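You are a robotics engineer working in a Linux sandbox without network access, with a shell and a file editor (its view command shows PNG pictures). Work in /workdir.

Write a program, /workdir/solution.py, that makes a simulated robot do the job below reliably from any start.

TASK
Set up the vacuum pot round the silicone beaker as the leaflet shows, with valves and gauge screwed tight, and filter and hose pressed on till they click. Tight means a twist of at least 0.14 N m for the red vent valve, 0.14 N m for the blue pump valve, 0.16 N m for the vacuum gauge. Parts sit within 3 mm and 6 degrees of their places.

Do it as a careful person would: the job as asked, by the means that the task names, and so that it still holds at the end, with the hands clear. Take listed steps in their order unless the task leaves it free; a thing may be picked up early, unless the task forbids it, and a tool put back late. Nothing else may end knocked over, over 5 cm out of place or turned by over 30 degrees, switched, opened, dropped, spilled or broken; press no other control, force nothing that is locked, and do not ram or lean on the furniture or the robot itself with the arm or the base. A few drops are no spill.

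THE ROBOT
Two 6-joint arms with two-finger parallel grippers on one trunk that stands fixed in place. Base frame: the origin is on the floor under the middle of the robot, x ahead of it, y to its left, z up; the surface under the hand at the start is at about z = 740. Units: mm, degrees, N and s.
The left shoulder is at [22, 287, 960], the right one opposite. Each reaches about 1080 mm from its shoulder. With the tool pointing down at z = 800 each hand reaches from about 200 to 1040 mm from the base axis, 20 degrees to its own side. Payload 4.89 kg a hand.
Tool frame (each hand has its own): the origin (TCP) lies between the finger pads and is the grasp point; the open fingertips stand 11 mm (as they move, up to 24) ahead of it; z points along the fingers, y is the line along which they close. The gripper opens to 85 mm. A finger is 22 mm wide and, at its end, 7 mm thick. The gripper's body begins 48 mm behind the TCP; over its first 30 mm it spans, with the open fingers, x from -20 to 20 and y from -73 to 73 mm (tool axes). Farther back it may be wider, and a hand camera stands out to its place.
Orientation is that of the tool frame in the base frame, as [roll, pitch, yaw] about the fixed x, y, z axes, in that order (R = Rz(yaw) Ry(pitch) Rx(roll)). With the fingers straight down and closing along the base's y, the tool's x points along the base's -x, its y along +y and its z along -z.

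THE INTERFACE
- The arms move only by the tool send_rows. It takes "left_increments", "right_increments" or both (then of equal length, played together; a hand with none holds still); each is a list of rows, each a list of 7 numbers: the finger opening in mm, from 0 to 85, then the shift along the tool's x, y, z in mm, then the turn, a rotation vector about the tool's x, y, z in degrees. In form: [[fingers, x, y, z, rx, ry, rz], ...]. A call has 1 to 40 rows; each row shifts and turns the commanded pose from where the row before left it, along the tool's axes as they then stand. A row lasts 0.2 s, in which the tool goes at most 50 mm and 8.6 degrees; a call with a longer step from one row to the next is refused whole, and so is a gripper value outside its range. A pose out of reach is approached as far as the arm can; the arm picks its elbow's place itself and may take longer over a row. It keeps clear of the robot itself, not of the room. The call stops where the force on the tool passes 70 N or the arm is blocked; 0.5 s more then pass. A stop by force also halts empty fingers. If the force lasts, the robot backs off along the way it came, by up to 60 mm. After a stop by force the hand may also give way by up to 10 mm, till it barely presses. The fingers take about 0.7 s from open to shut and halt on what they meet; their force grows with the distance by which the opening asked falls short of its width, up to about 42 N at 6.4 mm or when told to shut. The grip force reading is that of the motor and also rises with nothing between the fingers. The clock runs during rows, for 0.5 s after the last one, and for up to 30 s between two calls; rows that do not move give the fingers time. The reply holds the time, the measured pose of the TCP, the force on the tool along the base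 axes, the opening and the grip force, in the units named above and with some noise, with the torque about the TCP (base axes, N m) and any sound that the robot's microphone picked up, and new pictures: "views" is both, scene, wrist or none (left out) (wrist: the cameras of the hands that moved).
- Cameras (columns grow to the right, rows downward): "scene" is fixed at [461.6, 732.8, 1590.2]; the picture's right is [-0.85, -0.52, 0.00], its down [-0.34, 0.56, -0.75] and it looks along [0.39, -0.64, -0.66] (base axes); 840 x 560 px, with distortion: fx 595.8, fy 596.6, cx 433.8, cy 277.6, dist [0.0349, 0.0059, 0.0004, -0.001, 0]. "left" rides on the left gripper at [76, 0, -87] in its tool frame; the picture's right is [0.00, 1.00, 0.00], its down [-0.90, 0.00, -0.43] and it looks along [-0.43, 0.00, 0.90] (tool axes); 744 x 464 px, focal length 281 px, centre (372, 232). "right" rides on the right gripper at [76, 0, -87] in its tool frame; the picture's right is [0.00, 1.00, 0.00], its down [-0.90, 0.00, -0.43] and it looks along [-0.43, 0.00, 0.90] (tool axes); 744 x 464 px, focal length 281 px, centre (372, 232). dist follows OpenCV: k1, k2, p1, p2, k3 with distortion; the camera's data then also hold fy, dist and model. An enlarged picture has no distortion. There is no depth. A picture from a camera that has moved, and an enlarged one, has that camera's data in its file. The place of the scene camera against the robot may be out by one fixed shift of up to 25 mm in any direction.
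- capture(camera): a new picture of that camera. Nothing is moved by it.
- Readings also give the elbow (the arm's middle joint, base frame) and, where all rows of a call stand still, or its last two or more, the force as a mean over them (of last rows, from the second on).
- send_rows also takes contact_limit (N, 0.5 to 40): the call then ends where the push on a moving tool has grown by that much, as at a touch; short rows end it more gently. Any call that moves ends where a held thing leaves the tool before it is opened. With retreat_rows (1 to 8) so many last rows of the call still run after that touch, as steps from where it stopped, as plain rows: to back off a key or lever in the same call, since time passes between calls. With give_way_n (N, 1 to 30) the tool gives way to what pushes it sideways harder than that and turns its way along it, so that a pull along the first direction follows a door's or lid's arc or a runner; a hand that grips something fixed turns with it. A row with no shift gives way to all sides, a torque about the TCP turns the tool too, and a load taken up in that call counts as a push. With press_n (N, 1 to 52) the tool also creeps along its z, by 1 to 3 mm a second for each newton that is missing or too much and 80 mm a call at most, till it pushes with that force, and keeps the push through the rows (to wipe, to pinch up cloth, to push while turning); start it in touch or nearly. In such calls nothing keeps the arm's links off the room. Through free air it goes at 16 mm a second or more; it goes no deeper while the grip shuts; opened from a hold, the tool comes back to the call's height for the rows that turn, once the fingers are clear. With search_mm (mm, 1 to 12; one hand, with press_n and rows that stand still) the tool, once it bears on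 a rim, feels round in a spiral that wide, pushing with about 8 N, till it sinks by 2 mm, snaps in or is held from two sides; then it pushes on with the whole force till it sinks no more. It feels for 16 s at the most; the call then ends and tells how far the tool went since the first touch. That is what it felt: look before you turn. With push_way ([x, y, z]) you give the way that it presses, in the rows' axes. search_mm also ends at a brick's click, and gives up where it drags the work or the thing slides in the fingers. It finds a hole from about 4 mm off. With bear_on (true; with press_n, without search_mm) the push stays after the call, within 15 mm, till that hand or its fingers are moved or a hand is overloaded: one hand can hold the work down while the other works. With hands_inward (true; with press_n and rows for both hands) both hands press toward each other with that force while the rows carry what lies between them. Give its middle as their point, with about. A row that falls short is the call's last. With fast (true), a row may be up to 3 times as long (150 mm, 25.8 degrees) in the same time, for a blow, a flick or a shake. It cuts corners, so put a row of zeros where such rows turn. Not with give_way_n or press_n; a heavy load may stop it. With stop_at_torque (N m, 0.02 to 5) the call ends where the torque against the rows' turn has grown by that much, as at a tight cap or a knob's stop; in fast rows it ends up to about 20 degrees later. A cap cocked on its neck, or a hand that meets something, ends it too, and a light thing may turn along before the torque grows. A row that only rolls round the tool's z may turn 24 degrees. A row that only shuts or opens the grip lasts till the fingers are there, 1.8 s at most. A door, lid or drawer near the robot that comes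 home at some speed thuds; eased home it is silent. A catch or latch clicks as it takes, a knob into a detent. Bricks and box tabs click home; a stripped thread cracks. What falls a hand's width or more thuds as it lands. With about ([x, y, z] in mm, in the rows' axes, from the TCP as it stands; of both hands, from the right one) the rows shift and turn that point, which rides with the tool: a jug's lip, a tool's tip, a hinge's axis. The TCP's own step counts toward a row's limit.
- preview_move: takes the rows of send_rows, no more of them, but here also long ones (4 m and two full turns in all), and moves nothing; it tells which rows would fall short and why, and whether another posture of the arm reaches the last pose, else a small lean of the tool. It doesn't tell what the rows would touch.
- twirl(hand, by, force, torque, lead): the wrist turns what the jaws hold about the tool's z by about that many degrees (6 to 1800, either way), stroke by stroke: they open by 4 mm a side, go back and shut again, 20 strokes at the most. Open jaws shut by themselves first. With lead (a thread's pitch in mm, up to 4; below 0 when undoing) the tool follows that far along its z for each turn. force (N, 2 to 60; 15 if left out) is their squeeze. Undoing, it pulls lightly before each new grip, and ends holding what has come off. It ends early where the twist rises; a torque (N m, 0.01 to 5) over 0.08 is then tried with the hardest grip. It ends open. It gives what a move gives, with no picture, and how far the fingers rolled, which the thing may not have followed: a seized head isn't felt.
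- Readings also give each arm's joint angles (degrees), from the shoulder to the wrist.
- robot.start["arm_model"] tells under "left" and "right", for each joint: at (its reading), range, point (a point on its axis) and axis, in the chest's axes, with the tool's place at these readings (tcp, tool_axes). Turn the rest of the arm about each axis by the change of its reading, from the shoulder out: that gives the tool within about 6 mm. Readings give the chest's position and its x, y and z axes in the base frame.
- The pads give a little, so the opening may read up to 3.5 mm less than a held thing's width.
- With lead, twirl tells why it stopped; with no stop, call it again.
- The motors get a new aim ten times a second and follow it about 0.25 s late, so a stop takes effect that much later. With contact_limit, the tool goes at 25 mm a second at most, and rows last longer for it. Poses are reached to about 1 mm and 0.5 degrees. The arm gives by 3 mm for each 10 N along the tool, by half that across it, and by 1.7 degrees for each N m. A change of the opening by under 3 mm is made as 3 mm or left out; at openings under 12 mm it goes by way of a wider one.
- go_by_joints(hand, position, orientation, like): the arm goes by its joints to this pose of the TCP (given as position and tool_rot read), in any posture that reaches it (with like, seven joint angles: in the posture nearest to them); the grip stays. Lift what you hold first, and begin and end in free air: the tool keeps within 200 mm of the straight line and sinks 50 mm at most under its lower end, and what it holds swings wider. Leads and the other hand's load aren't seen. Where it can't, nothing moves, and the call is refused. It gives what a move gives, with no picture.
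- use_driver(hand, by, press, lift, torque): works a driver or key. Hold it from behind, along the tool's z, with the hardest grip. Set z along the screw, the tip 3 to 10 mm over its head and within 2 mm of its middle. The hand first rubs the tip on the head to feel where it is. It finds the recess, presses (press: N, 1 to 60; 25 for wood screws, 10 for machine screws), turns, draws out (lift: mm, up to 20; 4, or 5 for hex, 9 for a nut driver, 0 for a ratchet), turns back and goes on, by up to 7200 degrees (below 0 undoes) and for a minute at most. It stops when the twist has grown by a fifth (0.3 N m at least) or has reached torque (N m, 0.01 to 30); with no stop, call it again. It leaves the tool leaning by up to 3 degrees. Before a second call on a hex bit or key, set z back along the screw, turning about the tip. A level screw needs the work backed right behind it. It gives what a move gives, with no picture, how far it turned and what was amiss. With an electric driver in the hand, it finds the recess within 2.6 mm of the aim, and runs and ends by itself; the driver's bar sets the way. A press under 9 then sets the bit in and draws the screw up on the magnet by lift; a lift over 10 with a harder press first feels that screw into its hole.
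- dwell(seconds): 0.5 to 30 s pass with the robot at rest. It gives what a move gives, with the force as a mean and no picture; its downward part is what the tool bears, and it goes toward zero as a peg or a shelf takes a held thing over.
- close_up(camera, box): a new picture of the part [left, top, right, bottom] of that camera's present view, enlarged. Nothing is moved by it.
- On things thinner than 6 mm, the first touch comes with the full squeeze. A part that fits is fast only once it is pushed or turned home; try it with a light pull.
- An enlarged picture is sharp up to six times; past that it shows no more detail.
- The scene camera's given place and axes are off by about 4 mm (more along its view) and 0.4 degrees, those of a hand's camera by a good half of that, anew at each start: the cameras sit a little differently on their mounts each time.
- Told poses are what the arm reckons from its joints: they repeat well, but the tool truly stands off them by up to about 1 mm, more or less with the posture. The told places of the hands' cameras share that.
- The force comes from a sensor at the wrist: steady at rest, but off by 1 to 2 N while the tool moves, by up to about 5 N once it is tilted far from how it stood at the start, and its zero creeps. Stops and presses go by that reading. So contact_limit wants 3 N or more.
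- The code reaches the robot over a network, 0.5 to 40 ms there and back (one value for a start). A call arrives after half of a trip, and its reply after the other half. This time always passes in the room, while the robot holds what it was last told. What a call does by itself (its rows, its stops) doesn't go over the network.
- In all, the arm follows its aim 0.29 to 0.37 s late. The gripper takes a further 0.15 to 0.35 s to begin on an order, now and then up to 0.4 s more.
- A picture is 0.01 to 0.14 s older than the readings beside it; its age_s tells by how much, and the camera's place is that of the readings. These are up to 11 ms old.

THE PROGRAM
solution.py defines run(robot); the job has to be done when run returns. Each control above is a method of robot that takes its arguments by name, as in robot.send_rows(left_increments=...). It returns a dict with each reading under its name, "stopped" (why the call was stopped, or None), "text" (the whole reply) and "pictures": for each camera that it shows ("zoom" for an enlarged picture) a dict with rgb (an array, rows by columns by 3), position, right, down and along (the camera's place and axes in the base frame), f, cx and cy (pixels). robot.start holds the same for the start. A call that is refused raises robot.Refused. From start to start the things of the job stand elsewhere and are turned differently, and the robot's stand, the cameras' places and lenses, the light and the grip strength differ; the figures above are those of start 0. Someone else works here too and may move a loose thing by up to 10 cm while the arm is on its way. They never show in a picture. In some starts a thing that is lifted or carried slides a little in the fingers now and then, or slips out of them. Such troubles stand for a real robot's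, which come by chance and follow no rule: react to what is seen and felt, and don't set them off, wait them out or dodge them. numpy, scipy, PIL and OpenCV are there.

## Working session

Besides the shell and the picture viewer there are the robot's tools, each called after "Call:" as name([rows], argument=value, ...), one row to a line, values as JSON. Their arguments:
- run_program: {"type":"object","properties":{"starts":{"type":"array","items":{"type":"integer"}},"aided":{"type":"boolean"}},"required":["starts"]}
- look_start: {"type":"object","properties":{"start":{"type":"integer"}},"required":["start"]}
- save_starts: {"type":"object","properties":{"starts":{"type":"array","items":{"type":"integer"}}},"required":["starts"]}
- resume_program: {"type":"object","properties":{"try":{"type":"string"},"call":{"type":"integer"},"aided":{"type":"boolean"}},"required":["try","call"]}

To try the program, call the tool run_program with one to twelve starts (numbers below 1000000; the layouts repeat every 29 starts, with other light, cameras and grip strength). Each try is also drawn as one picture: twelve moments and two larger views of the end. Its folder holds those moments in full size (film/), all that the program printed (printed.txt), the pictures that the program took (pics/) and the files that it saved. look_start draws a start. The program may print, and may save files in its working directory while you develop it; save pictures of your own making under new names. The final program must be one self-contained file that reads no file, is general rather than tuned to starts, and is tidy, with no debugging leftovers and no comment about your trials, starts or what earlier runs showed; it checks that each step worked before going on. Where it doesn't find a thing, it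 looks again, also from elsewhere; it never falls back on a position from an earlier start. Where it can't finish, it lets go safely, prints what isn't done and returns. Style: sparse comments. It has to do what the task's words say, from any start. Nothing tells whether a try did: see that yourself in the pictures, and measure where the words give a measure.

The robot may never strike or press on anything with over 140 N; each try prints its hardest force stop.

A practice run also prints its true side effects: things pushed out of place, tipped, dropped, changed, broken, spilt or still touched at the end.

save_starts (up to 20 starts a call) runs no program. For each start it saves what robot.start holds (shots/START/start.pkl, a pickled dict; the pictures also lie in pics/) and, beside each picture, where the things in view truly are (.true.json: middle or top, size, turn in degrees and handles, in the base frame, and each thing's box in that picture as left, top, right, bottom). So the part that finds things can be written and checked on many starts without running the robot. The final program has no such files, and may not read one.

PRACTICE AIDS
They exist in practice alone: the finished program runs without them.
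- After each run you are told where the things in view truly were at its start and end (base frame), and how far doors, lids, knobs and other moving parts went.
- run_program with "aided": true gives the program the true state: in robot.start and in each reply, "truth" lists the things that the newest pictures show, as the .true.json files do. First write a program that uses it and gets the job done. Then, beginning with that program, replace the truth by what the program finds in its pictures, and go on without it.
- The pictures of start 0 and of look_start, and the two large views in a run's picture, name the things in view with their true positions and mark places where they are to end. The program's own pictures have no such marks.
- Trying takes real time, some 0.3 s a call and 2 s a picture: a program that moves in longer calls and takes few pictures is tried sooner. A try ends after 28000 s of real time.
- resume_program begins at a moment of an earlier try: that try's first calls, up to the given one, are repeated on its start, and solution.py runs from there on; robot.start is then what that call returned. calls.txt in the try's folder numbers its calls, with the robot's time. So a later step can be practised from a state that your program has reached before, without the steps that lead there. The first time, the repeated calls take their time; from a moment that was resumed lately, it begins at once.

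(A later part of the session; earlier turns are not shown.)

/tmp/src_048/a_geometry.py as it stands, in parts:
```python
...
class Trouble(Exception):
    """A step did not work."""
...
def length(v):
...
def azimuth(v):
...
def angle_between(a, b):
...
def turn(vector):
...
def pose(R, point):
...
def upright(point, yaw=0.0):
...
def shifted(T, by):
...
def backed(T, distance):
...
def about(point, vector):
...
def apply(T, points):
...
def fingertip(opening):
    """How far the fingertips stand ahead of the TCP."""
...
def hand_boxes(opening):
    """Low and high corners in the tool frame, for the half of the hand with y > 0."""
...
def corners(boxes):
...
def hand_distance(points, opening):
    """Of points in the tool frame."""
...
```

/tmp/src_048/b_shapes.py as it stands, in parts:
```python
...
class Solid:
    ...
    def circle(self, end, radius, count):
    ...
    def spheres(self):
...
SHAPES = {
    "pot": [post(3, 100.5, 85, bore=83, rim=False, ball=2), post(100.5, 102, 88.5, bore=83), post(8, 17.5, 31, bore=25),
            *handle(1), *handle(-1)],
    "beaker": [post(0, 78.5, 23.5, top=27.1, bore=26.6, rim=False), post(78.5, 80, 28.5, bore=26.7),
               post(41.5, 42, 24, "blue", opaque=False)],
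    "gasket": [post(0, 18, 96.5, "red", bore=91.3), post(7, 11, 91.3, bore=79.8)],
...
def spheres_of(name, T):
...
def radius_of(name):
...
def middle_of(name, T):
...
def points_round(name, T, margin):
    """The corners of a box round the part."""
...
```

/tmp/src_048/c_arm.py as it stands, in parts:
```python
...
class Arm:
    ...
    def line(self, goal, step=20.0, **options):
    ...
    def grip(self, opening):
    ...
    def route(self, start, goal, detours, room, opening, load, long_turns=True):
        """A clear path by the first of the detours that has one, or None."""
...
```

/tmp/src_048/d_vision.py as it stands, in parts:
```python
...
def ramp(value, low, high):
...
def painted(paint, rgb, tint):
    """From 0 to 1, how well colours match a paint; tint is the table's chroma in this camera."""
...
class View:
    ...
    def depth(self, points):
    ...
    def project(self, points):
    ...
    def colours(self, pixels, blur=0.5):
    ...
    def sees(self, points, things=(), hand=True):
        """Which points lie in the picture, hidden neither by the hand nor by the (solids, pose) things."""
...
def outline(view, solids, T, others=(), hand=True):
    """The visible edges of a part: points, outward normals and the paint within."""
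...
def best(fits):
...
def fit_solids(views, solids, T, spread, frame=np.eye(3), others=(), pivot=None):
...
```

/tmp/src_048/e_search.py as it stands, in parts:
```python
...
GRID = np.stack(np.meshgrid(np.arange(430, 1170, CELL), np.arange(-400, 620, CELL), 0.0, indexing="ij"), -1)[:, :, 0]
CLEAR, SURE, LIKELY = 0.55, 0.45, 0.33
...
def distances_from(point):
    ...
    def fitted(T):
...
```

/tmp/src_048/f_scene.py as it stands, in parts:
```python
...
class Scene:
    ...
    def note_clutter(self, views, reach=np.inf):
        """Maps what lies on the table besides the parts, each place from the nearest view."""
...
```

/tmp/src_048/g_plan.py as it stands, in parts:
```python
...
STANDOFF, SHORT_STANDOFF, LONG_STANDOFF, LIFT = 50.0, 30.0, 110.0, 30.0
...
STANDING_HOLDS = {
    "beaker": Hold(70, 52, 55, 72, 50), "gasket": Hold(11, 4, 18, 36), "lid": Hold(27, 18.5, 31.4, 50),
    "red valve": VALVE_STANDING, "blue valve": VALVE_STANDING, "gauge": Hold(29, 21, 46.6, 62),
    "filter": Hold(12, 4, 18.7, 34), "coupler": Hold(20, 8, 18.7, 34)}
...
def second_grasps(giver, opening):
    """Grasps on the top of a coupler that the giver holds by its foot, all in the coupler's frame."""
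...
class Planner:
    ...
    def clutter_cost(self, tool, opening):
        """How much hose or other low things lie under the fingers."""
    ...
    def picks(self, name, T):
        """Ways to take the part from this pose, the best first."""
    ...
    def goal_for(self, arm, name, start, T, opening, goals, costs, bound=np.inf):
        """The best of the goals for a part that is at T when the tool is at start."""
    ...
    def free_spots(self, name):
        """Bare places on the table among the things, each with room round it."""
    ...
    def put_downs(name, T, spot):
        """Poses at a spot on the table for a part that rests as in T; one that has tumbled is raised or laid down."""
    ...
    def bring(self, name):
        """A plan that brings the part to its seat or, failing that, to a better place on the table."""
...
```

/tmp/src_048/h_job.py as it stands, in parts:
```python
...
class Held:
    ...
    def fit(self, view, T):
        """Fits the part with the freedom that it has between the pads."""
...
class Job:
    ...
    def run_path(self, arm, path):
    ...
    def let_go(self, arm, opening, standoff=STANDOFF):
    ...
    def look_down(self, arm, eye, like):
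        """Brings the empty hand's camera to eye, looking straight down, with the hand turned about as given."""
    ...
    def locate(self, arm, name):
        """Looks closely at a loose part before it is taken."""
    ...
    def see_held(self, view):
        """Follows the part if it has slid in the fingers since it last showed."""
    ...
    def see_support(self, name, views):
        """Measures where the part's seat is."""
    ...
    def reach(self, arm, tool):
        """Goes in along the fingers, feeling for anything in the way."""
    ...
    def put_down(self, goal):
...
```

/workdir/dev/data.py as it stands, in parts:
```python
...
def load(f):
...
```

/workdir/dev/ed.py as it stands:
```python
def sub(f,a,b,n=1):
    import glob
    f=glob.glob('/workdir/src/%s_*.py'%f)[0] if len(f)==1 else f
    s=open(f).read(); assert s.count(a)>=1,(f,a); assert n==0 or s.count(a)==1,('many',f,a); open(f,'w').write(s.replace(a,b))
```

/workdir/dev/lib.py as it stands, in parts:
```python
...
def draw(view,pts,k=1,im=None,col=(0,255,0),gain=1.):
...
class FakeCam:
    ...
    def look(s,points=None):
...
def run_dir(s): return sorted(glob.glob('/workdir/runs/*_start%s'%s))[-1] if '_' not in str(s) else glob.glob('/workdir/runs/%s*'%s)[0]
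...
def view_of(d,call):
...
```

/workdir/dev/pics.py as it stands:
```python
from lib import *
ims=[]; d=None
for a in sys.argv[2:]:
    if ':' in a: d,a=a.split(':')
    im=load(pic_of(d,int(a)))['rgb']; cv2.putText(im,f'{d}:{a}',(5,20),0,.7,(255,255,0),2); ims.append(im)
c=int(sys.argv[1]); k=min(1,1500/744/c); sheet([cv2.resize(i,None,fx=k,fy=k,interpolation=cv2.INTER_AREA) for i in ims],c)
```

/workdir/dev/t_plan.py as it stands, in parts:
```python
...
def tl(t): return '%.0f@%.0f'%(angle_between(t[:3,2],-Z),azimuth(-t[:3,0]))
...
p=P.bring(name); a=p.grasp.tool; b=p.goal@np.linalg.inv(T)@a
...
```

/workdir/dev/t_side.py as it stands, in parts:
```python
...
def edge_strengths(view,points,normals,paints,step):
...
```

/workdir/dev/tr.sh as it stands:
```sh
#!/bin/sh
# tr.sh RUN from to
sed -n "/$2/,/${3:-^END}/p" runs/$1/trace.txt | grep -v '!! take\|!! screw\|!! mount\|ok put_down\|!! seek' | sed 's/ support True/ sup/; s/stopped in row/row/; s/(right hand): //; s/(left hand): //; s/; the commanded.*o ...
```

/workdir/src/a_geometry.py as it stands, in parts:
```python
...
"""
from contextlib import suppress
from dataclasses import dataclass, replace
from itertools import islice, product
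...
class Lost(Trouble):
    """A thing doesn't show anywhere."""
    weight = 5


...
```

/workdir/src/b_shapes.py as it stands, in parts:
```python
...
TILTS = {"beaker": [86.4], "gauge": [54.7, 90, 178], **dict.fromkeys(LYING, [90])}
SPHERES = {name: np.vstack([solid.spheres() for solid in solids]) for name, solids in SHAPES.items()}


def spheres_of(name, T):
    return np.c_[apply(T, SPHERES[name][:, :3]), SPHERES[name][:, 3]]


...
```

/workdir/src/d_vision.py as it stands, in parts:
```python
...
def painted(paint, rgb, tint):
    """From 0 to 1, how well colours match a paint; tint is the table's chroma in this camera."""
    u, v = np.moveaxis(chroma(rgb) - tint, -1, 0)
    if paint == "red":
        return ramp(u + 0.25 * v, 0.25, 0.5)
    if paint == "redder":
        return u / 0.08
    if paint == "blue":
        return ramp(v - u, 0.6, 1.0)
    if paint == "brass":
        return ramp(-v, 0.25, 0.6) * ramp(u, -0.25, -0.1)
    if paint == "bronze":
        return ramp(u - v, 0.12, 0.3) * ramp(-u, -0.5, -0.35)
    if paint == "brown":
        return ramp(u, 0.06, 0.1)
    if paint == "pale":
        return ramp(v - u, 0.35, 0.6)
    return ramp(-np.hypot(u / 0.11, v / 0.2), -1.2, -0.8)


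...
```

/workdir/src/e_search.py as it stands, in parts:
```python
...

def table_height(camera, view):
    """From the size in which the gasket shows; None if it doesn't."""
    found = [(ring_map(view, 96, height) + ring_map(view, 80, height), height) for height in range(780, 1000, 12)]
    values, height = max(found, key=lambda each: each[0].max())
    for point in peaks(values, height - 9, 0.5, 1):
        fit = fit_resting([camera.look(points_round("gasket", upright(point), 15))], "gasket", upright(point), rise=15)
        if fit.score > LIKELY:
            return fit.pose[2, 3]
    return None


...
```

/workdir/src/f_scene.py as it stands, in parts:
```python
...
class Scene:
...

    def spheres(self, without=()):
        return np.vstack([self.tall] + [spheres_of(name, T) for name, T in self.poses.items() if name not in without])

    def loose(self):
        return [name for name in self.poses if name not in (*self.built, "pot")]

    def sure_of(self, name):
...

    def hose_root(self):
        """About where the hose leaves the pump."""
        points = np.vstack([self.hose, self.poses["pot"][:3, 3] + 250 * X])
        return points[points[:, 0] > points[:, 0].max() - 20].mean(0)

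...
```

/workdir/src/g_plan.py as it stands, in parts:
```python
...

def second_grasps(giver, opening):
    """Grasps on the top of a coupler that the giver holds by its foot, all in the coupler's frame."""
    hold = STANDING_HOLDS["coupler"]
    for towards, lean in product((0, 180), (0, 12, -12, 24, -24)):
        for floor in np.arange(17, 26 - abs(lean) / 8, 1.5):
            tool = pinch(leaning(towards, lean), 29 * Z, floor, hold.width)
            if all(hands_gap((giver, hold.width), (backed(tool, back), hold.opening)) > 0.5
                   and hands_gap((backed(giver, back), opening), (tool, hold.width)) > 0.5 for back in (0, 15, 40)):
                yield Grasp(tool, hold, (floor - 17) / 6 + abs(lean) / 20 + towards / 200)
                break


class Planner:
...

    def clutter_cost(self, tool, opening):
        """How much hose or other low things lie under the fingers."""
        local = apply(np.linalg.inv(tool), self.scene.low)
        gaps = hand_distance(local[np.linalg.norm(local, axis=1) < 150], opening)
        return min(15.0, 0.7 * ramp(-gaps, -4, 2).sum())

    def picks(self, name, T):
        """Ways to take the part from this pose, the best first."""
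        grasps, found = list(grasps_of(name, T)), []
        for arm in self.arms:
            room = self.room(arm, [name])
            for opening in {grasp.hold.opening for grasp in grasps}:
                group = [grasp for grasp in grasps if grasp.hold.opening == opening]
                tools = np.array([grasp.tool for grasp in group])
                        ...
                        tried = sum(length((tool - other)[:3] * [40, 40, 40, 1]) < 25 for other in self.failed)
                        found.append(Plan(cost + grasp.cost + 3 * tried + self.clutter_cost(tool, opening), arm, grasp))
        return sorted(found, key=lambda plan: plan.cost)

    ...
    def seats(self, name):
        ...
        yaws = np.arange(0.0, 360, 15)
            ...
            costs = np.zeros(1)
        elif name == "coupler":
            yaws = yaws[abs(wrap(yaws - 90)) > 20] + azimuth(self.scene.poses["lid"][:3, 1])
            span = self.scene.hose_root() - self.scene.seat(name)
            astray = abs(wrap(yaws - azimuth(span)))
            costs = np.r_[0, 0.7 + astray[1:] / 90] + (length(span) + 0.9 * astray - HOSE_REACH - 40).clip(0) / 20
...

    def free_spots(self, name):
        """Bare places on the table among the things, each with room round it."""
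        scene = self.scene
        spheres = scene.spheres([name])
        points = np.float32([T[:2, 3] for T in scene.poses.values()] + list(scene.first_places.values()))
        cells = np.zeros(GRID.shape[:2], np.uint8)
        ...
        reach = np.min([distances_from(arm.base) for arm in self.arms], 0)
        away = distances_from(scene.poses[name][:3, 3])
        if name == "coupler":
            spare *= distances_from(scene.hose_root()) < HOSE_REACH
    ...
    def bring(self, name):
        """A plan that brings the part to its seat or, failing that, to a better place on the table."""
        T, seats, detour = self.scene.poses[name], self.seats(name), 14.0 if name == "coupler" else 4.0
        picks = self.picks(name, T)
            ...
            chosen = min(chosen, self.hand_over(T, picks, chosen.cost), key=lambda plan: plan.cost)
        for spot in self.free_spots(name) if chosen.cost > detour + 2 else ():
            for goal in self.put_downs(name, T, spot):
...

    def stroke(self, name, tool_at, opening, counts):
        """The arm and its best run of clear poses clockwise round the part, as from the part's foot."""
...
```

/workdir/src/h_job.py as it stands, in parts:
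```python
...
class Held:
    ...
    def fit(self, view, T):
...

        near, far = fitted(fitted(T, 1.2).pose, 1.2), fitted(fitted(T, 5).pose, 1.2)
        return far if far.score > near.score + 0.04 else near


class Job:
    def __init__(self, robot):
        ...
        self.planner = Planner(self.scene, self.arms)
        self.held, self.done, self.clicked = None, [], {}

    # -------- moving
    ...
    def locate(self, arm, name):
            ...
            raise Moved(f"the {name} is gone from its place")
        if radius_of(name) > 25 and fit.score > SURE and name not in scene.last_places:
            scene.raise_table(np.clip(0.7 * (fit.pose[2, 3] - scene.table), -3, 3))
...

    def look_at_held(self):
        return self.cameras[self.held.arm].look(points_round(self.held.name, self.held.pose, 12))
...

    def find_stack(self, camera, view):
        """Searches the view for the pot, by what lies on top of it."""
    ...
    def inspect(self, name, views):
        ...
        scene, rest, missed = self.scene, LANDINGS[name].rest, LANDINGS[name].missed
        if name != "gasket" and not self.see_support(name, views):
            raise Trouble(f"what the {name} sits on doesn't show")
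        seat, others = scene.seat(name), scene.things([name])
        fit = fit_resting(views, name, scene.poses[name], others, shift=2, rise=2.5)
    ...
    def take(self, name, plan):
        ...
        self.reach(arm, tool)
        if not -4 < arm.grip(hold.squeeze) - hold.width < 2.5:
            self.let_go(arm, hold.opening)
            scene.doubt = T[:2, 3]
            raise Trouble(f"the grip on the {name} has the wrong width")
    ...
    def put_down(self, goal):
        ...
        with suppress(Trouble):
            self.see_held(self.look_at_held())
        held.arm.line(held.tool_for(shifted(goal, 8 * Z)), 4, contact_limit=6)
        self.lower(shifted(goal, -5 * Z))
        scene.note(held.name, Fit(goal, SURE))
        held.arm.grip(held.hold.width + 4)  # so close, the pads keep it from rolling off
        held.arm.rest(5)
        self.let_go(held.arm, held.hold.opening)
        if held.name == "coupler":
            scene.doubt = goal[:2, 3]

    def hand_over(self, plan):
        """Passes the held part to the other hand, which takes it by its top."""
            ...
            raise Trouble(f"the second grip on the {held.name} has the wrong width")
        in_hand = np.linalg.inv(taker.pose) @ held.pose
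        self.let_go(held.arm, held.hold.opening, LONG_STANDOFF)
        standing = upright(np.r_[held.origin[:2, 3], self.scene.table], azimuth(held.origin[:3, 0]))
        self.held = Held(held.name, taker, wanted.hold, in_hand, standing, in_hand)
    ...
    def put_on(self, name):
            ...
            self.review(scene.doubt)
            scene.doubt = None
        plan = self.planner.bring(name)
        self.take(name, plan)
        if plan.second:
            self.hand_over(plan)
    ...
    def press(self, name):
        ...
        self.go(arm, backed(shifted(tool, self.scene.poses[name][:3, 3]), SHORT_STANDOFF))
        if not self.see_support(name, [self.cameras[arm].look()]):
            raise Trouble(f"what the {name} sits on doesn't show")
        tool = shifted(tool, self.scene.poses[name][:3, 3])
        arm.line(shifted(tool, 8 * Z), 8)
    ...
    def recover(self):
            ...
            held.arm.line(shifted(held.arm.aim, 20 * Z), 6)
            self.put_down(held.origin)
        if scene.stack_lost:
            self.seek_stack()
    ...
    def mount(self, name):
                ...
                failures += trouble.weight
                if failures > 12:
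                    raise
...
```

```bash
cd /workdir; export OMP_NUM_THREADS=1; cat dev/t_plan.py; cat dev/t_map.py; ls runs/048_start225/*.pkl runs/048_start216/*.pkl | tr '\n' ' '; dev/tr.sh 048_start216 "DONE filter" zzzz; cat /tmp/list.txt
```

```text
from lib import *
class Rob: pass
d,call,name=sys.argv[1:4]
S=Scene(); S.__dict__.update(pickle.load(open(run_dir(d)+'/scene%s.pkl'%call,'rb')))
S.first_places=S.first_places if isinstance(S.first_places,dict) else {}
r=Rob(); r.start=pickle.load(open(run_dir(d)+'/start.pkl','rb')); arms=[Arm(r,'left'),Arm(r,'right')]; P=Planner(S,arms); t0=time.time(); T=S.poses[name]
def tl(t): return '%.0f@%.0f'%(angle_between(t[:3,2],-Z),azimuth(-t[:3,0]))
picks=P.picks(name,T); print(d,len(picks),['%s %.1f at%.0f o%.0f %s'%(p.arm.name[0],p.cost,p.grasp.hold.at,p.grasp.hold.opening,tl(p.grasp.tool)) for p in picks[:8]],len(P.free_spots(name)))
p=P.bring(name); a=p.grasp.tool; b=p.goal@np.linalg.inv(T)@a
print(name,'%.0f'%angle_between(T[:3,2],Z),'%.0fs'%(time.time()-t0),p.arm.name,'cost %.1f'%p.cost,p.final,p.grasp.hold,tl(a),tl(b),p.goal[:3,3],'%.0f'%angle_between(p.goal[:3,2],Z),flush=True)
if p.second:
    M=p.goal; g=p.second; c=M@g.grasp.tool
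    print('   HANDOVER at',M[:3,3],'barb %.0f'%azimuth(M[:3,0]),'axis %.0f'%azimuth(M[:3,2]),'taker cost %.1f'%g.grasp.cost,tl(c),'seat barb %.0f'%azimuth(g.goal[:3,0]),'winding %.0f'%S.winding(T),'from',T[:3,3], 'q',p.arm.solve(b[None])[0].round(),g.arm.solve(c[None])[0].round())
from lib import *
d,call,name=sys.argv[1:4]
class R: start=pickle.load(open(run_dir(d)+'/start.pkl','rb'))
S=Scene(); S.__dict__.update(pickle.load(open(run_dir(d)+'/scene%s.pkl'%call,'rb')))
if len(sys.argv)>4: S.note_clutter([view_of(d,int(sys.argv[4]))],300)
arms=[Arm(R,'left'),Arm(R,'right')]; P=Planner(S,arms); T=S.poses[name]; c=middle_of(name,T); k=1.3
px=lambda p:(int(400-k*(p[1]-c[1])),int(400-k*(p[0]-c[0])))
im=np.zeros((800,800,3),'u1')
for g in GRID[S.busy]: cv2.circle(im,px(g),1,(90,90,90),-1)
for g in S.low: cv2.circle(im,px(g),1,(0,200,255),-1)
for g in S.spheres(): cv2.circle(im,px(g),int(k*g[3]),(255,100,0),1)
cv2.imwrite('v/b.png',im)
print(T,S.scores); ps=P.picks(name,T)
for p in ps[:14]: t=p.grasp.tool; print(p.arm.name,'%.1f'%p.cost,p.grasp.hold,'lean %.0f tw %.0f'%(angle_between(t[:3,2],-Z),azimuth(-t[:3,2])),'clutter %.1f'%P.clutter_cost(t,p.grasp.hold.opening))
runs/048_start216/scene.pkl runs/048_start216/scene107.pkl runs/048_start216/scene131.pkl runs/048_start216/scene207.pkl runs/048_start216/scene212.pkl runs/048_start216/scene286.pkl runs/048_start216/scene359.pkl runs/048_start216/scene385.pkl runs/048_start216/scene396.pkl runs/048_start216/scene406.pkl runs/048_start216/scene418.pkl runs/048_start216/scene429.pkl runs/048_start216/scene434.pkl runs/048_start216/scene468.pkl runs/048_start216/scene59.pkl runs/048_start216/scene84.pkl runs/048_start216/start.pkl runs/048_start216/views.pkl runs/048_start225/fall112.pkl runs/048_start225/fall121.pkl runs/048_start225/scene.pkl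 runs/048_start225/scene136.pkl runs/048_start225/scene160.pkl runs/048_start225/scene232.pkl runs/048_start225/scene309.pkl runs/048_start225/scene380.pkl runs/048_start225/scene405.pkl runs/048_start225/scene428.pkl runs/048_start225/scene443.pkl runs/048_start225/scene47.pkl runs/048_start225/scene70.pkl runs/048_start225/scene95.pkl runs/048_start225/start.pkl runs/048_start225/views.pkl [385 803] DONE filter cpu 101
[385 803] PLAN coupler right 1.3 w 18.7 32 pick lean 45 tw -111 lo place lean 45 tw -85 hi yaw 2
[388 808] locate 0.57 0.57 by [-0.2 1.7 -0.1] coupler [ 623.9 -199. 886.9] yaw -111 tilt 90.2 TRUE [618, -199] 876.0 y-21 t90
[393 822] !! put_on the grip on the coupler has the wrong width
[396 829] ok review None
[396 829] PLAN coupler right 4.3 w 18.7 32 pick lean 45 tw -106 lo place lean 45 tw -72 hi yaw 2
[401 838] locate 0.52 0.52 0.33 0.37 0.25 by [0.8 2.3 0.1] coupler [ 629.5 -198.9 886.8] yaw -105 tilt 89.8 TRUE [624, -200] 877.0 y-39 t92
[402 843] > right ['row 17 touch'] F [-1.9 1.8 2.3] w 32.5
[403 844] !! reach something is in the fingers' way
[403 844] !! put_on something is in the fingers' way
[406 851] ok review None
[406 851] PLAN coupler right 3.3 w 18.7 32 pick lean 15 tw -104 lo place lean 74 tw -66 hi yaw 2
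[413 859] locate 0.50 0.50 0.38 0.32 0.36 0.27 0.33 0.29 0.18 0.20 0.16 by [1. 0.2 0.1] coupler [ 628.9 -198.8 886.8] yaw -105 tilt 89.7 TRUE [624, -198] 876.0 y165 t90
[414 864] > right ['row 17 touch'] F [-1.2 0.5 1.7] w 32.5
[415 866] !! reach something is in the fingers' way
[415 866] !! put_on something is in the fingers' way
[418 871] ok review None
[418 871] PLAN coupler right 6.2 w 18.7 32 pick lean 15 tw -106 lo place lean 74 tw -66 hi yaw 2
[424 883] locate 0.50 0.49 0.39 0.32 0.33 0.31 0.24 0.31 by [ 1.4 -0.3 0.1] coupler [ 629.5 -199. 886.7] yaw -107 tilt 89.4 TRUE [624, -198] 875.0 y163 t90
[425 888] > right ['row 17 touch'] F [-1. 1.2 1.8] w 32.5
[426 890] !! reach something is in the fingers' way
[426 890] !! put_on something is in the fingers' way
[429 896] ok review None
[429 896] HANDOVER at [ 630.2 -102.6 1024.9] barb 17 taker lean 76 tw 126 lo 1.6 seat barb 2
[429 896] PLAN coupler right 6.1 w 18.7 32 pick lean 30 tw 75 hi place lean 48 tw -65 hi yaw 17
[434 907] !! locate the coupler has moved
[434 907] !! put_on the coupler has moved
[434 907] HANDOVER at [ 705.3 -127. 1024.9] barb 24 taker lean 54 tw 114 lo 0.2 seat barb 2
[434 907] PLAN coupler right 4.9 w 18.7 32 pick lean 30 tw 74 hi place lean 66 tw -66 hi yaw 24
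[437 914] locate 0.57 0.57 by [ 0.7 -0.6 0.2] coupler [ 630.1 -200.7 887.1] yaw -107 tilt 90.5 TRUE [625, -199] 875.0 y164 t90
[441 921] took 0.47 shown 0.46 [-0. 0. -0.] 0.0 w 17.5 coupler [ 629.7 -200.8 887.1] yaw -106 tilt 90.5 TRUE [625, -201] 899.0 y147 t84 F [-0.4 -0.4 -0.8]
[444 930] held 0.62 [ 1. -0.5 0.6] 0.2 coupler [ 698.6 -113.8 1025.5] yaw 114 tilt 54.0 TRUE [702, -111] 1013.0 y-33 t47
[451 949] !! hand_over the second grip on the coupler has the wrong width
[451 949] !! put_on the second grip on the coupler has the wrong width
[457 963] held 0.55 [ 0.8 -0.1 0.4] 0.0 coupler [ 630.2 -200.6 917.1] yaw -106 tilt 90.4 TRUE [626, -200] 901.0 y163 t90
 [ -93.6 -186. -146.7]
[464 973] > right ['heard: thud'] F [ 0.3 -0.2 -0.6] w 31.5
[468 979] ok review None
[468 979] PLAN coupler right 2.7 w 18.7 32 pick lean 45 tw 165 hi place lean 45 tw -90 lo yaw 2
[471 990] locate 0.57 0.58 by [0.4 0.1 1. ] coupler [564.7 1.2 888. ] yaw 165 tilt 90.0 TRUE [565, 6] 875.0 y-101 t89
[472 994] > right ['row 17 touch'] F [-1.7 0. 1.7] w 32.9
[473 995] !! reach something is in the fingers' way
[473 995] !! put_on something is in the fingers' way
[475 1004] END cpu 131
040_start116 444 coupler
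040_start117 403 coupler
040_start118 487 coupler
040_start120 412 coupler
040_start121 381 coupler
045_start180 538 coupler
040_start123 413 coupler
045_start182 819 coupler
040_start125 417 coupler
040_start127 400 coupler
046_start128 503 coupler
046_start129 372 coupler
046_start130 395 coupler
046_start131 353 coupler
046_start132 371 coupler
046_start133 395 coupler
046_start135 379 coupler
046_start136 451 coupler
046_start137 397 coupler
046_start139 396 coupler
```

```bash
cd /workdir; export OMP_NUM_THREADS=1; cat > dev/t_map2.py <<'E'
from lib import *
ims=[]
for a in sys.argv[1:]:
    d,call=a.split(':'); name='coupler'
    class R: start=pickle.load(open(run_dir(d)+'/start.pkl','rb'))
    S=Scene(); S.__dict__.update(pickle.load(open(run_dir(d)+'/scene%s.pkl'%call,'rb')))
    arms=[Arm(R,'left'),Arm(R,'right')]; P=Planner(S,arms); T=S.poses[name]; c=middle_of(name,T); k=3.6
    px=lambda p:(int(200-k*(p[1]-c[1])),int(200-k*(p[0]-c[0])))
    ms=[m for m in pickle.load(open(run_dir(d)+'/views.pkl','rb')) if m['call']<=int(call)]
    best_=None
    for m in ms:
        if m['tool'][2,3]>1150:
            v=view_of(d,m['call'])
            if v.sees(c[None])[0] and (best_ is None or v.focal/v.depth(c)>=best_.focal/best_.depth(c)*.99): best_=v
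    g=np.stack(np.meshgrid(c[0]-(np.arange(400)-200)/k,c[1]-(np.arange(400)-200)/k,[S.table+8],indexing='ij'),-1)[:,:,0]
    im=np.ascontiguousarray(best_.colours(best_.project(g)).clip(0,255).astype('u1')[...,::-1])
    for q in S.low: cv2.circle(im,px(q),2,(0,255,255),-1)
    ps=P.picks(name,T); p=P.bring(name); t=p.grasp.tool
    for s in (1,-1):
        b=corners(hand_boxes(p.grasp.hold.opening)[0])*[1,s,1]; b[:,2]=b[:,2].clip(fingertip(p.grasp.hold.opening)-10)
        cv2.polylines(im,[cv2.convexHull(np.int32([px(q) for q in apply(t,b)]))],True,(0,0,255),1)
    cv2.putText(im,a,(2,14),0,.5,(255,255,255),1); ims.append(im)
    print(a,'cost %.1f'%p.cost,bool(p.second),p.final,p.grasp.hold,'clutter %.1f'%P.clutter_cost(t,p.grasp.hold.opening),['%.1f at%.0f w%.0f c%.1f'%(p.cost,p.grasp.hold.at,p.grasp.hold.width,P.clutter_cost(p.grasp.tool,p.grasp.hold.opening)) for p in ps[:4]])
while len(ims)%3: ims.append(0*ims[0])
cv2.imwrite('v/b.png',np.vstack([np.hstack(ims[i:i+3]) for i in range(0,len(ims),3)]))
E
time python dev/t_map2.py 048_start216:385 048_start225:405 046_start129:372 046_start130:395 046_start133:395 046_start131:353
```

```text
048_start216:385 cost 1.3 False True Hold(at=10.3, floor=2.5, width=18.7, opening=32, squeeze=0.0) clutter 0.0 ['0.3 at10 w19 c0.0', '0.3 at10 w19 c0.0', '0.5 at10 w19 c0.0', '0.5 at10 w19 c0.0']
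048_start225:405 cost 7.4 False True Hold(at=10.3, floor=2.5, width=18.7, opening=32, squeeze=0.0) clutter 4.9 ['1.4 at18 w35 c0.0', '1.5 at18 w35 c0.0', '1.5 at18 w35 c0.0', '1.5 at18 w35 c0.0']
046_start129:372 cost 4.7 False True Hold(at=10.3, floor=2.5, width=18.7, opening=32, squeeze=0.0) clutter 0.2 ['0.3 at10 w19 c0.0', '0.3 at10 w19 c0.0', '0.5 at10 w19 c0.0', '0.5 at10 w19 c0.0']
046_start130:395 cost 4.8 True True Hold(at=10.3, floor=2.5, width=18.7, opening=32, squeeze=0.0) clutter 0.0 ['0.3 at10 w19 c0.0', '0.4 at10 w19 c0.0', '0.5 at10 w19 c0.0', '0.5 at10 w19 c0.0']
046_start133:395 cost 9.1 True True Hold(at=6.300000000000001, floor=2.5, width=18.7, opening=25.7, squeeze=0.0) clutter 0.3 ['1.7 at18 w35 c0.0', '2.3 at18 w35 c0.0', '3.2 at18 w35 c0.0', '3.3 at10 w19 c0.5']
046_start131:353 cost 3.4 False True Hold(at=10.3, floor=2.5, width=18.7, opening=25.7, squeeze=0.0) clutter 0.0 ['0.5 at10 w19 c0.2', '0.5 at10 w19 c0.2', '0.7 at10 w19 c0.2', '0.7 at10 w19 c0.2']
real	0m40.677s
user	0m39.125s
sys	0m0.288s
```

View /workdir/v/b.png

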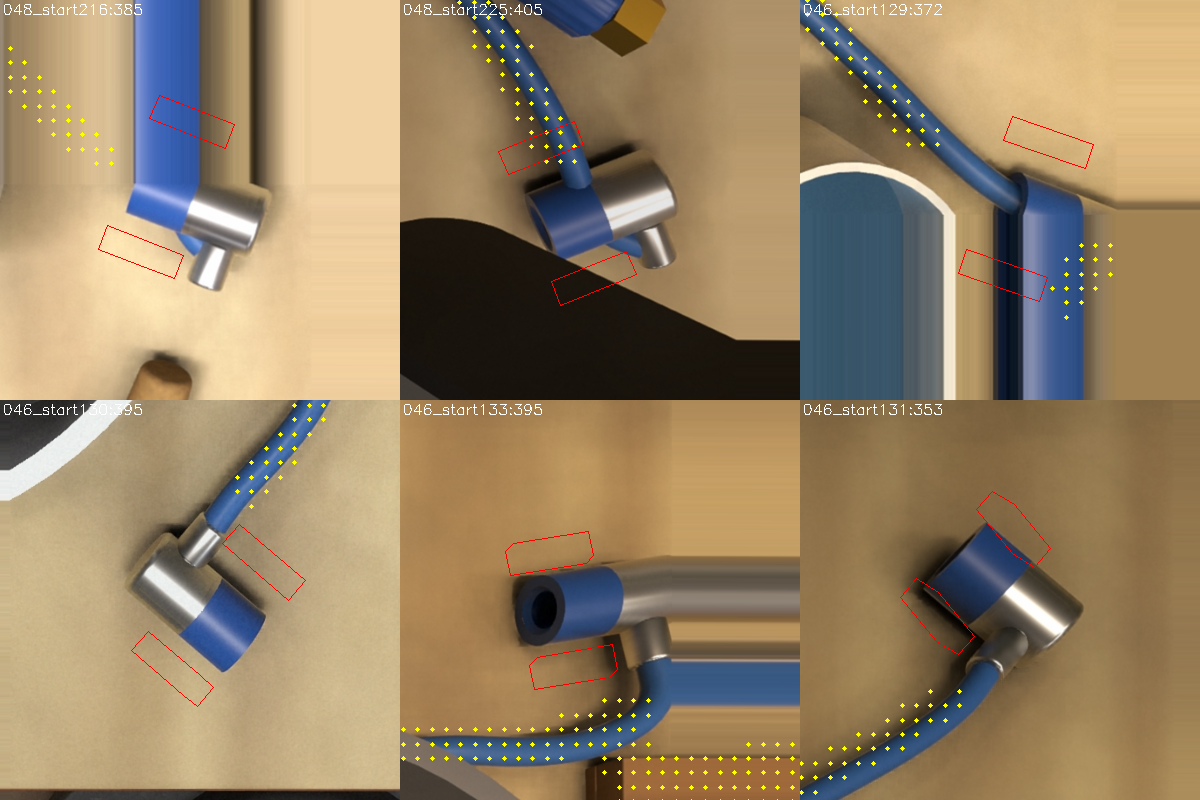

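```bash
cd /workdir; export OMP_NUM_THREADS=1; python - <<'E'
import sys; sys.path.insert(0,'dev')
from ed import sub
sub('d','''    if paint == "brass":
        return ramp(-v''','''    if paint == "deep blue":
        return ramp(v - u, 1.2, 1.6)
    if paint == "brass":
        return ramp(-v''')
sub('e','''def table_height(''','''def clearest_barb(view, poses, expected):
    """The one of the coupler's poses at which its barb shows best; the hose doesn't pass for it."""
    body, barb = SHAPES["coupler"][:2], SHAPES["coupler"][2:3]

    def evidence(T):
        points, normals, paints = outline(view, barb, T, [(body, T)])
        if not len(points):
            return 0.0
        inside = view.project(points) - 1.5 * normals * view.focal / view.depth(points)[:, None]
        hose = painted("deep blue", view.colours(inside[None])[0], view.tint)
        return (edge_strengths(view, points, normals, paints, 0.4)[:, 18:23].max(1) * (1 - hose) - 0.4).sum()

    return max(poses, key=lambda T: evidence(T) + 1.5 * T[:3, 0] @ expected[:3, 0])


def table_height(''')
sub('f','''    def spheres(self, without=()):
        return np.vstack([self.tall] + [spheres_of(name, T) for name, T in self.poses.items() if name not in without])
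''','''    def spheres(self, without=()):
        found = [self.tall] + [spheres_of(name, T) for name, T in self.poses.items() if name not in without]
        if "coupler" in self.built and "coupler" not in without:
            found.append(np.c_[apply(self.poses["coupler"], HOSE_END[:, :3]), HOSE_END[:, 3]])
        return np.vstack(found)
''')
sub('b','''def spheres_of(name, T):''','''def spheres_of(name, T):''')
sub('b','''SPHERES = {name: np.vstack([solid.spheres() for solid in solids]) for name, solids in SHAPES.items()}
''','''SPHERES = {name: np.vstack([solid.spheres() for solid in solids]) for name, solids in SHAPES.items()}
HOSE_END = np.linspace([35, 0, 26, 7], [110, 0, -5, 40], 6)  # spheres round where the hose may hang from the coupler
''')
sub('f','''    def hose_root(self):''','''    def note_hose_by_coupler(self, view):
        """Maps more finely where the hose passes the coupler."""
        T = self.poses["coupler"]
        points = GRID[distances_from(middle_of("coupler", T)) < 30] + (self.table + 8) * Z
        wider = [replace(solid, a=solid.a - 2 * Z, ra=solid.ra + 2, rb=solid.rb + 2) for solid in SHAPES["coupler"][:2]]
        hose = painted("deep blue", view.colours(view.project(points)[None])[0], view.tint) > 0.5
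        beyond = np.linalg.norm((self.low - middle_of("coupler", T))[:, :2], axis=1) > 30
        self.low = np.vstack([self.low[beyond], points[hose & view.sees(points, [(wider, T)])]])

    def hose_root(self):''')
sub('g','''    def clutter_cost(self, tool, opening):
        """How much hose or other low things lie under the fingers."""
        local = apply(np.linalg.inv(tool), self.scene.low)
        gaps = hand_distance(local[np.linalg.norm(local, axis=1) < 150], opening)
        return min(15.0, 0.7 * ramp(-gaps, -4, 2).sum())
''','''    def clutter_cost(self, grasp):
        """How much hose or other low things lie under the fingers or between them."""
        local = apply(np.linalg.inv(grasp.tool), self.scene.low)
        local = local[np.linalg.norm(local, axis=1) < 150]
        gaps = np.minimum(hand_distance(local, grasp.hold.opening), hand_distance(local, grasp.hold.width))
        return min(15.0, 0.7 * ramp(-gaps, -4, 2).sum())
''')
sub('g','self.clutter_cost(tool, opening)','self.clutter_cost(grasp)')
sub('g','''        for floor in np.arange(17, 26 - abs(lean) / 8, 1.5):''','''        for floor in np.arange(17, 24 - abs(lean) / 8, 1.5):''')
sub('g','''(floor - 17) / 6 + abs(lean) / 20 + towards / 200)''','''(floor - 17) / 3 + abs(lean) / 16 + towards / 200)''')
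sub('g','''    def free_spots(self, name):
        """Bare places on the table among the things, each with room round it."""''','''    def free_spots(self, name, T):
        """Bare places on the table among the things, each with room round it, for a part that is at T."""''')
sub('g','''points = np.float32([T[:2, 3] for T in scene.poses.values()] + list(scene.first_places.values()))''','''points = np.float32([at[:2, 3] for at in scene.poses.values()] + list(scene.first_places.values()))''')
sub('g','''        away = distances_from(scene.poses[name][:3, 3])
''','''        away = distances_from(T[:3, 3])
''')
sub('g','''for spot in self.free_spots(name) if''','''for spot in self.free_spots(name, T) if''')
sub('g','''14.0 if name == "coupler" else 4.0''','''20.0 if name == "coupler" else 4.0''')
sub('g','''    def stroke(self, name''','''    def way_back(self, arm, name, T, origin, opening):
        """Where to put down the part that is held at T: where it came from or, failing that, on a free spot."""
        goals = np.array([origin] + [goal for spot in self.free_spots(name, origin) for goal in self.put_downs(name, origin, spot)])
        goal = self.goal_for(arm, name, arm.pose, T, opening, goals, 4.0 * (np.arange(len(goals)) > 0))[1]
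        return origin if goal is None else goal

    def stroke(self, name''')

sub('h','''        near, far = fitted(fitted(T, 1.2).pose, 1.2), fitted(fitted(T, 5).pose, 1.2)
        return''','''        near, far = fitted(fitted(T, 1.2).pose, 1.2), fitted(fitted(T, 5).pose, 1.2)
        if small and max(near.score, far.score) < SURE:
            swivels = [fitted(fitted(about(pivot, angle * across) @ T, 3).pose, 1.2) for angle in range(-45, 46, 10)]
            far = best([far] + [fit for fit in swivels if fit.score > far.score + 0.1])
        return''')
sub('h','''        if radius_of(name) > 25 and fit.score > SURE and name not in scene.last_places:''','''        if name == "coupler":
            level = [T for T in fit.pose @ upright(0 * Z, np.arange(0.0, 360, 6)) if abs(T[2, 0]) < 0.4]
            fit.pose = clearest_barb(camera.look(points_round(name, fit.pose, 22)), level, expected)
        if radius_of(name) > 25 and fit.score > SURE and name not in scene.last_places:''')
sub('h','''    def look_at_held(self):''','''    def look_at_coupler(self):
        """Looks down on the loose coupler, for how its hose lies."""
        scene = self.scene
        middle = middle_of("coupler", scene.poses["coupler"])
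        for height, arm in product((280, 400), sorted(self.arms, key=lambda arm: length(arm.base - middle))):
            arm.opening, camera = 85.0, self.cameras[arm]
            if self.look_down(arm, middle + height * Z, arm.parking):
                T = self.locate(arm, "coupler")
                scene.note_clutter([camera.look()], 200)
                return scene.note_hose_by_coupler(camera.look(points_round("coupler", T, 20)))

    def look_at_held(self):''')
sub('h','''        if name != "gasket" and not self.see_support(name, views):
            raise Trouble(f"what the {name} sits on doesn't show")
        seat, others''','''        if name != "gasket":
            self.check_support(name, views)
        seat, others''')
sub('h','''        if not self.see_support(name, [self.cameras[arm].look()]):
            raise Trouble(f"what the {name} sits on doesn't show")
''','''        self.check_support(name, [self.cameras[arm].look()])
''')
sub('h','''    def find_stack(self, camera, view):''','''    def check_support(self, name, views):
        if not self.see_support(name, views):
            self.scene.stack_lost = True
            raise Trouble(f"what the {name} sits on doesn't show")

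    def find_stack(self, camera, view):''')
sub('h','''        if not -4 < arm.grip(hold.squeeze) - hold.width < 2.5:
            self.let_go(arm, hold.opening)
''','''        spare = 7 if name == "coupler" and self.misgrips[name] > 1 else 2.5  # the hose may have to be pinched with it
        if not -4 < arm.grip(hold.squeeze) - hold.width < spare:
            self.let_go(arm, hold.opening)
            self.misgrips[name] += 1
''')
sub('h','''        self.held, self.done, self.clicked = None, [], {}
''','''        self.held, self.done, self.clicked, self.misgrips = None, [], {}, Counter()
''')
sub('a','''from contextlib import suppress
''','''from collections import Counter
from contextlib import suppress
''')
sub('h','''        self.see_held(self.look_at_held())
        tools = [grasp.tool for grasp in second_grasps(np.linalg.inv(held.in_hand), held.hold.opening)
                 if grasp.tool[:3, 0] @ wanted.tool[:3, 0] > 0]
        if not tools:
            raise Trouble(f"too little of the {held.name} stands out of the fingers")
        tool = held.pose @ min(tools, key=lambda tool: length((tool - wanted.tool)[:3, :3]))
        taker.opening = wanted.hold.opening
        self.run_path(taker, self.route(taker, backed(tool, LONG_STANDOFF)))
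        self.reach(taker, tool)
        if not -4 < taker.grip(0) - wanted.hold.width < 2.5:''','''        self.see_held(self.look_at_held())
        taker.opening = wanted.hold.opening
        self.run_path(taker, self.route(taker, backed(self.second_tool(wanted), LONG_STANDOFF)))
        view = self.cameras[taker].look(points_round(held.name, held.pose, 15))
        T = fit_solids([view], SHAPES[held.name][:2], held.pose, [2, 2, 0.5, 0, 0, 0], held.pose[:3, :3]).pose
        roll = np.linalg.inv(T) @ clearest_barb(view, T @ upright(0 * Z, np.arange(-42.0, 43, 6)), T)
        held.in_hand, held.shown = held.in_hand @ roll, held.shown @ roll
        tool = self.second_tool(wanted)
        self.reach(taker, tool)
        if not -4 < taker.grip(0) - wanted.hold.width < 6:''')
sub('h','''    def hand_over(self, plan):''','''    def second_tool(self, wanted):
        """The pose for the other hand on the held part, as near to the wanted grasp as the first hand allows."""
        held = self.held
        tools = [grasp.tool for grasp in second_grasps(np.linalg.inv(held.in_hand), held.hold.opening, 26)
                 if grasp.tool[:3, 0] @ wanted.tool[:3, 0] > 0]
        if not tools:
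            raise Trouble(f"too little of the {held.name} stands out of the fingers")
        return held.pose @ min(tools, key=lambda tool: length((tool - wanted.tool)[:3, :3]))

    def hand_over(self, plan):''')
sub('g','''def second_grasps(giver, opening):''','''def second_grasps(giver, opening, highest=24):''')
sub('g','np.arange(17, 24 - abs(lean) / 8, 1.5)','np.arange(17, highest - abs(lean) / 8, 1.5)')
sub('h','''            scene.doubt = None
        plan =''','''            scene.doubt = None
        if name == "coupler":
            self.look_at_coupler()
        plan =''')
sub('h','''            self.put_down(held.origin)
''','''            self.put_down(self.planner.way_back(held.arm, held.name, held.pose, held.origin, held.hold.opening))
''')
sub('h','if failures > 12:','if failures > 24:')
sub('a','''    """A thing doesn't show anywhere."""
    weight = 5''','''    """A thing doesn't show anywhere."""
    weight = 9''')
E
sed -i 's/P.clutter_cost(t,p.grasp.hold.opening)/P.clutter_cost(p.grasp)/; s/P.clutter_cost(p.grasp.tool,p.grasp.hold.opening)/P.clutter_cost(p.grasp)/; s/P.free_spots(name)/P.free_spots(name,T)/' dev/t_map2.py dev/t_map.py dev/t_plan.py
cat > dev/t_sw.py <<'E'
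from lib import *
d='048_start224'
print([l for l in open(run_dir(d)+'/trace.txt') if 'coupler' in l][-12:])
E
dev/tr.sh 048_start224 "DONE filter" zzzz | head -30; rm -f v/a.png; python dev/pics.py 3 048_start224:413 417 420 429 434
```

```text
[409 875] DONE filter cpu 229
[409 875] HANDOVER at [ 757.3 -158.4 1023.7] barb 37 taker lean 38 tw 147 lo 1.4 seat barb -4
[409 875] PLAN coupler right 9.5 w 18.7 25.7 pick lean 18 tw -159 hi place lean 40 tw -68 lo yaw 37
[413 891] locate 0.63 0.63 by [0.5 0.3 0. ] coupler [934.3 -75.3 887.1] yaw 168 tilt 90.2 TRUE [935, -69] 878.0 y-102 t90
[417 898] took 0.48 shown 0.48 [-0. -0. -0.] 0.0 w 18.5 coupler [934.4 -74.7 887.1] yaw 166 tilt 90.2 TRUE [935, -69] 907.0 y82 t90 F [ 0.5 1.1 -2. ]
[420 905] held 0.46 [-1.2 -0. -0.3] 0.0 coupler [ 751.7 -150.8 1023.2] yaw 128 tilt 35.9 TRUE [755, -147] 1017.0 y-48 t44
[429 926] held 0.37 [ 0. -0.1 0.2] 0.0 coupler [ 752.6 -150.4 1022.5] yaw 128 tilt 35.7 TRUE [755, -148] 1015.0 y-41 t37
[429 926] ok hand_over None
[434 940] !! see_held the coupler doesn't show as it should in the fingers
[434 940] !! put_on the coupler doesn't show as it should in the fingers
[435 941] !! put_down no clear way for the left arm
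[436 942] !! put_down no clear way for the left arm
[437 944] !! put_down no clear way for the left arm
[438 945] !! put_down no clear way for the left arm
[439 947] !! put_down no clear way for the left arm
[440 948] > left ['left hand out of reach, approached as far as the arm can: row 2 (row 2: joint 3 at its end (1 is at the should'] F [ 1.7 -1.2 -1.2] w 18.5
[440 948] !! put_down no clear way for the left arm
[441 949] > left ['left hand out of reach, approached as far as the arm can: row 2 (row 2: joint 3 at its end (1 is at the should'] F [ 1.6 -1. -1.6] w 18.5
[441 949] !! put_down no clear way for the left arm
[448 971] END cpu 232Traceback (most recent call last):
  File "/workdir/dev/pics.py", line 5, in <module>
    im=load(pic_of(d,int(a)))['rgb']; cv2.putText(im,f'{d}:{a}',(5,20),0,.7,(255,255,0),2); ims.append(im)
            ~~~~~~^^^^^^^^^^
  File "/workdir/dev/lib.py", line 57, in pic_of
    return sorted(glob.glob(run_dir(d)+'/pics/*_zoom.png'),key=lambda f:int(f.split('/')[-1].split('_')[0]))[cs.index(call)-len(cs)]
                                                                                                             ~~~~~~~~^^^^^^
ValueError: 417 is not in list
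```

```bash
cd /workdir; export OMP_NUM_THREADS=1; python - <<'E'
import sys; sys.path.insert(0,'dev')
from ed import sub
sub('h','''held.arm.line(shifted(held.arm.aim, 20 * Z), 6)''','''held.arm.line(shifted(held.arm.aim, np.clip(scene.table + 200 - held.pose[2, 3], 0, 20) * Z), 6)''')
E
cat > dev/t_sw.py <<'E'
from lib import *
d='048_start224'
v0,v1=view_of(d,429),view_of(d,434)
R=turn(128*Z)@turn(35.7*Y)@turn(-90*Z); T=pose(R,np.array([752.6,-150.4,1022.5])-17.65*R[:,2]*[1,1,0]); print(azimuth(T[:3,0]))
ih=np.linalg.inv(v0.tool)@T
class A: pass
ims=[]
for v in (v0,v1):
    a=A(); a.pose=v.tool; h=Held('coupler',a,STANDING_HOLDS['coupler'],ih,T,ih); t0=time.time()
    f=h.fit(v,v.tool@ih); print('%.2f'%f.score,angle_between(f.pose[:3,2],(v.tool@ih)[:3,2]),(np.linalg.inv(v.tool)@f.pose)[:3,3],ih[:3,3],time.time()-t0)
    ims.append(draw(v,outline(v,SHAPES['coupler'],f.pose)[0]))
cv2.imwrite('v/b.png',np.hstack(ims)[...,::-1])
E
python dev/t_sw.py
```

```text
38.0
0.50 5.1747013996940785 [ 8.2  -0.3  46.68] [ 5.55  0.53 47.72] 1.0261003971099854
0.76 25.165290443139114 [17.9  -1.36 42.03] [ 5.55  0.53 47.72] 0.9590210914611816
```

View /workdir/v/b.png

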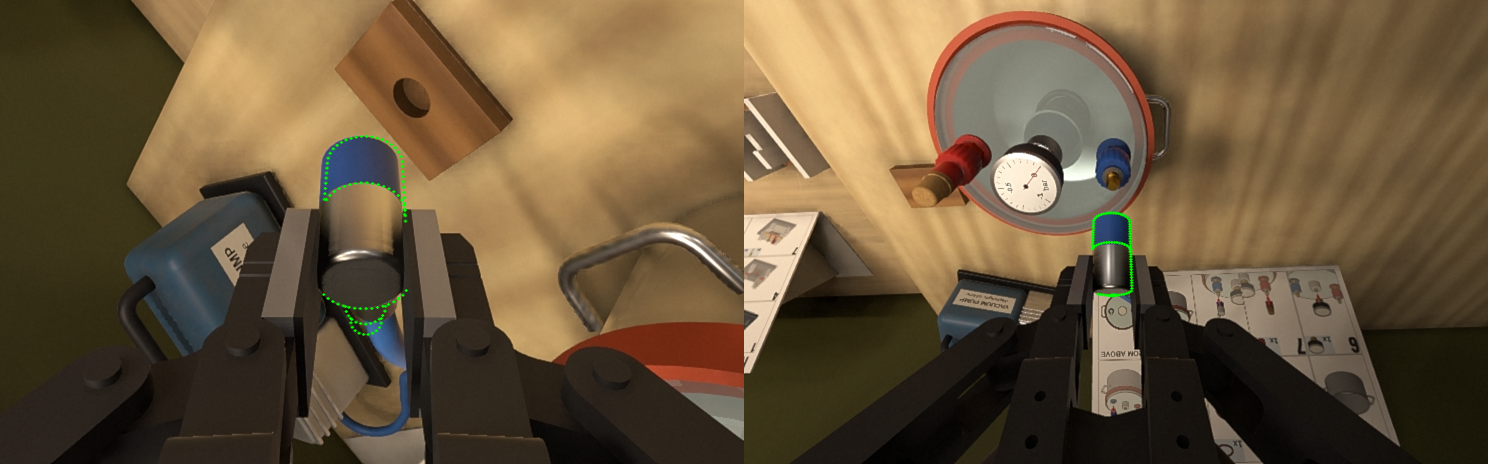

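```bash
cd /workdir; export OMP_NUM_THREADS=1; python - <<'E'
import sys; sys.path.insert(0,'dev')
from ed import sub
sub('h','''        in_hand = np.linalg.inv(taker.pose) @ held.pose
''','''        in_hand = np.linalg.inv(taker.pose) @ held.pose
        in_hand[1, 3] -= apply(in_hand, 29 * Z)[1]  # the pads centre it
''')
s=open('dev/t_plan.py').read()
s=s[:s.index("picks=P.picks")]+'''p=P.bring(name); a=p.grasp.tool; b=p.goal@np.linalg.inv(T)@a
o='%s %.0fs %s cost %.1f %s at%.1f o%.0f %s %s'%(d,time.time()-t0,p.arm.name,p.cost,'' if p.final else 'SHUNT',p.grasp.hold.at,p.grasp.hold.opening,tl(a),tl(b))
if p.second:
    g=p.second.grasp; tip=corners(hand_boxes(18.7)[0]); o+=' HANDOVER floor %.1f lean %.0f cost %.1f'%(apply(g.tool,tip)[:,2].min(),angle_between(g.tool[:3,2],-Z),g.cost)
print(o)
'''
open('dev/t_plan2.py','w').write(s)
E
echo "048_start224 409 coupler
048_start225 405 coupler
048_start216 385 coupler" >> /tmp/list.txt; time (cat /tmp/list.txt | xargs -P2 -L1 python dev/t_plan2.py)
```

```text
040_start117 0s right cost 3.3  at20.0 o34 15@-101 15@-138
040_start116 1s right cost 1.4  at10.3 o32 45@75 45@-101
040_start118 1s right cost 3.7  at10.3 o32 30@-60 60@-129
040_start120 2s right cost 2.1  at10.3 o32 45@76 45@-81
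040_start121 1s right cost 3.8  at10.3 o26 46@-69 45@98
045_start180 1s right cost 2.6  at10.3 o32 45@78 45@-89
040_start123 1s right cost 2.4  at10.3 o32 45@125 45@107
040_start125 1s right cost 3.4  at10.3 o26 46@-20 45@100
040_start127 1s right cost 3.2  at10.3 o32 45@-141 44@-65
045_start182 6s right cost 5.3  at10.3 o26 18@-66 76@-125
046_start129 1s right cost 4.8  at10.3 o32 15@-109 75@-124
046_start128 6s right cost 9.0  at10.3 o32 30@9 48@109 HANDOVER floor 18.5 lean 12 cost 1.2
046_start130 7s right cost 5.0  at10.3 o32 30@-131 66@-71 HANDOVER floor 18.5 lean 0 cost 0.5
046_start132 1s right cost 1.3  at10.3 o32 45@13 45@-97
046_start131 8s right cost 3.4  at10.3 o26 46@39 45@-100
046_start133 4s right cost 9.2  at3.3 o26 18@99 34@-61 HANDOVER floor 17.0 lean 0 cost 0.0
046_start135 6s right cost 5.3  at10.3 o32 30@-152 66@-72 HANDOVER floor 18.5 lean 0 cost 0.5
046_start137 1s right cost 9.1  at3.3 o26 18@165 40@104 HANDOVER floor 18.5 lean 12 cost 1.2
046_start139 2s right cost 1.3  at10.3 o32 45@-19 43@101
046_start136 7s right cost 6.3  at10.3 o32 30@-136 48@-76 HANDOVER floor 18.5 lean 24 cost 2.0
048_start224 1s right cost 9.9  at3.3 o26 18@165 40@124 HANDOVER floor 18.5 lean 12 cost 1.2
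048_start216 1s right cost 1.3  at10.3 o32 45@69 45@-85
048_start225 7s right cost 8.6  at10.3 o32 45@112 45@-53
real	0m42.571s
user	1m14.739s
sys	0m2.453s
```

```bash
cd /workdir; cat mk.sh; ./mk.sh; python -c "import ast;ast.parse(open('solution.py').read())"; python -m pyflakes solution.py 2>/dev/null | head; rm -rf /tmp/src_049; cp -r src /tmp/src_049
```

```text
#!/bin/sh
cd /workdir; cat src/[a-h]_*.py > solution.py; [ "$1" = clean ] || cat dev/trace.py $2 >> solution.py; python -m py_compile solution.py && wc -l solution.py
2265 solution.py
```

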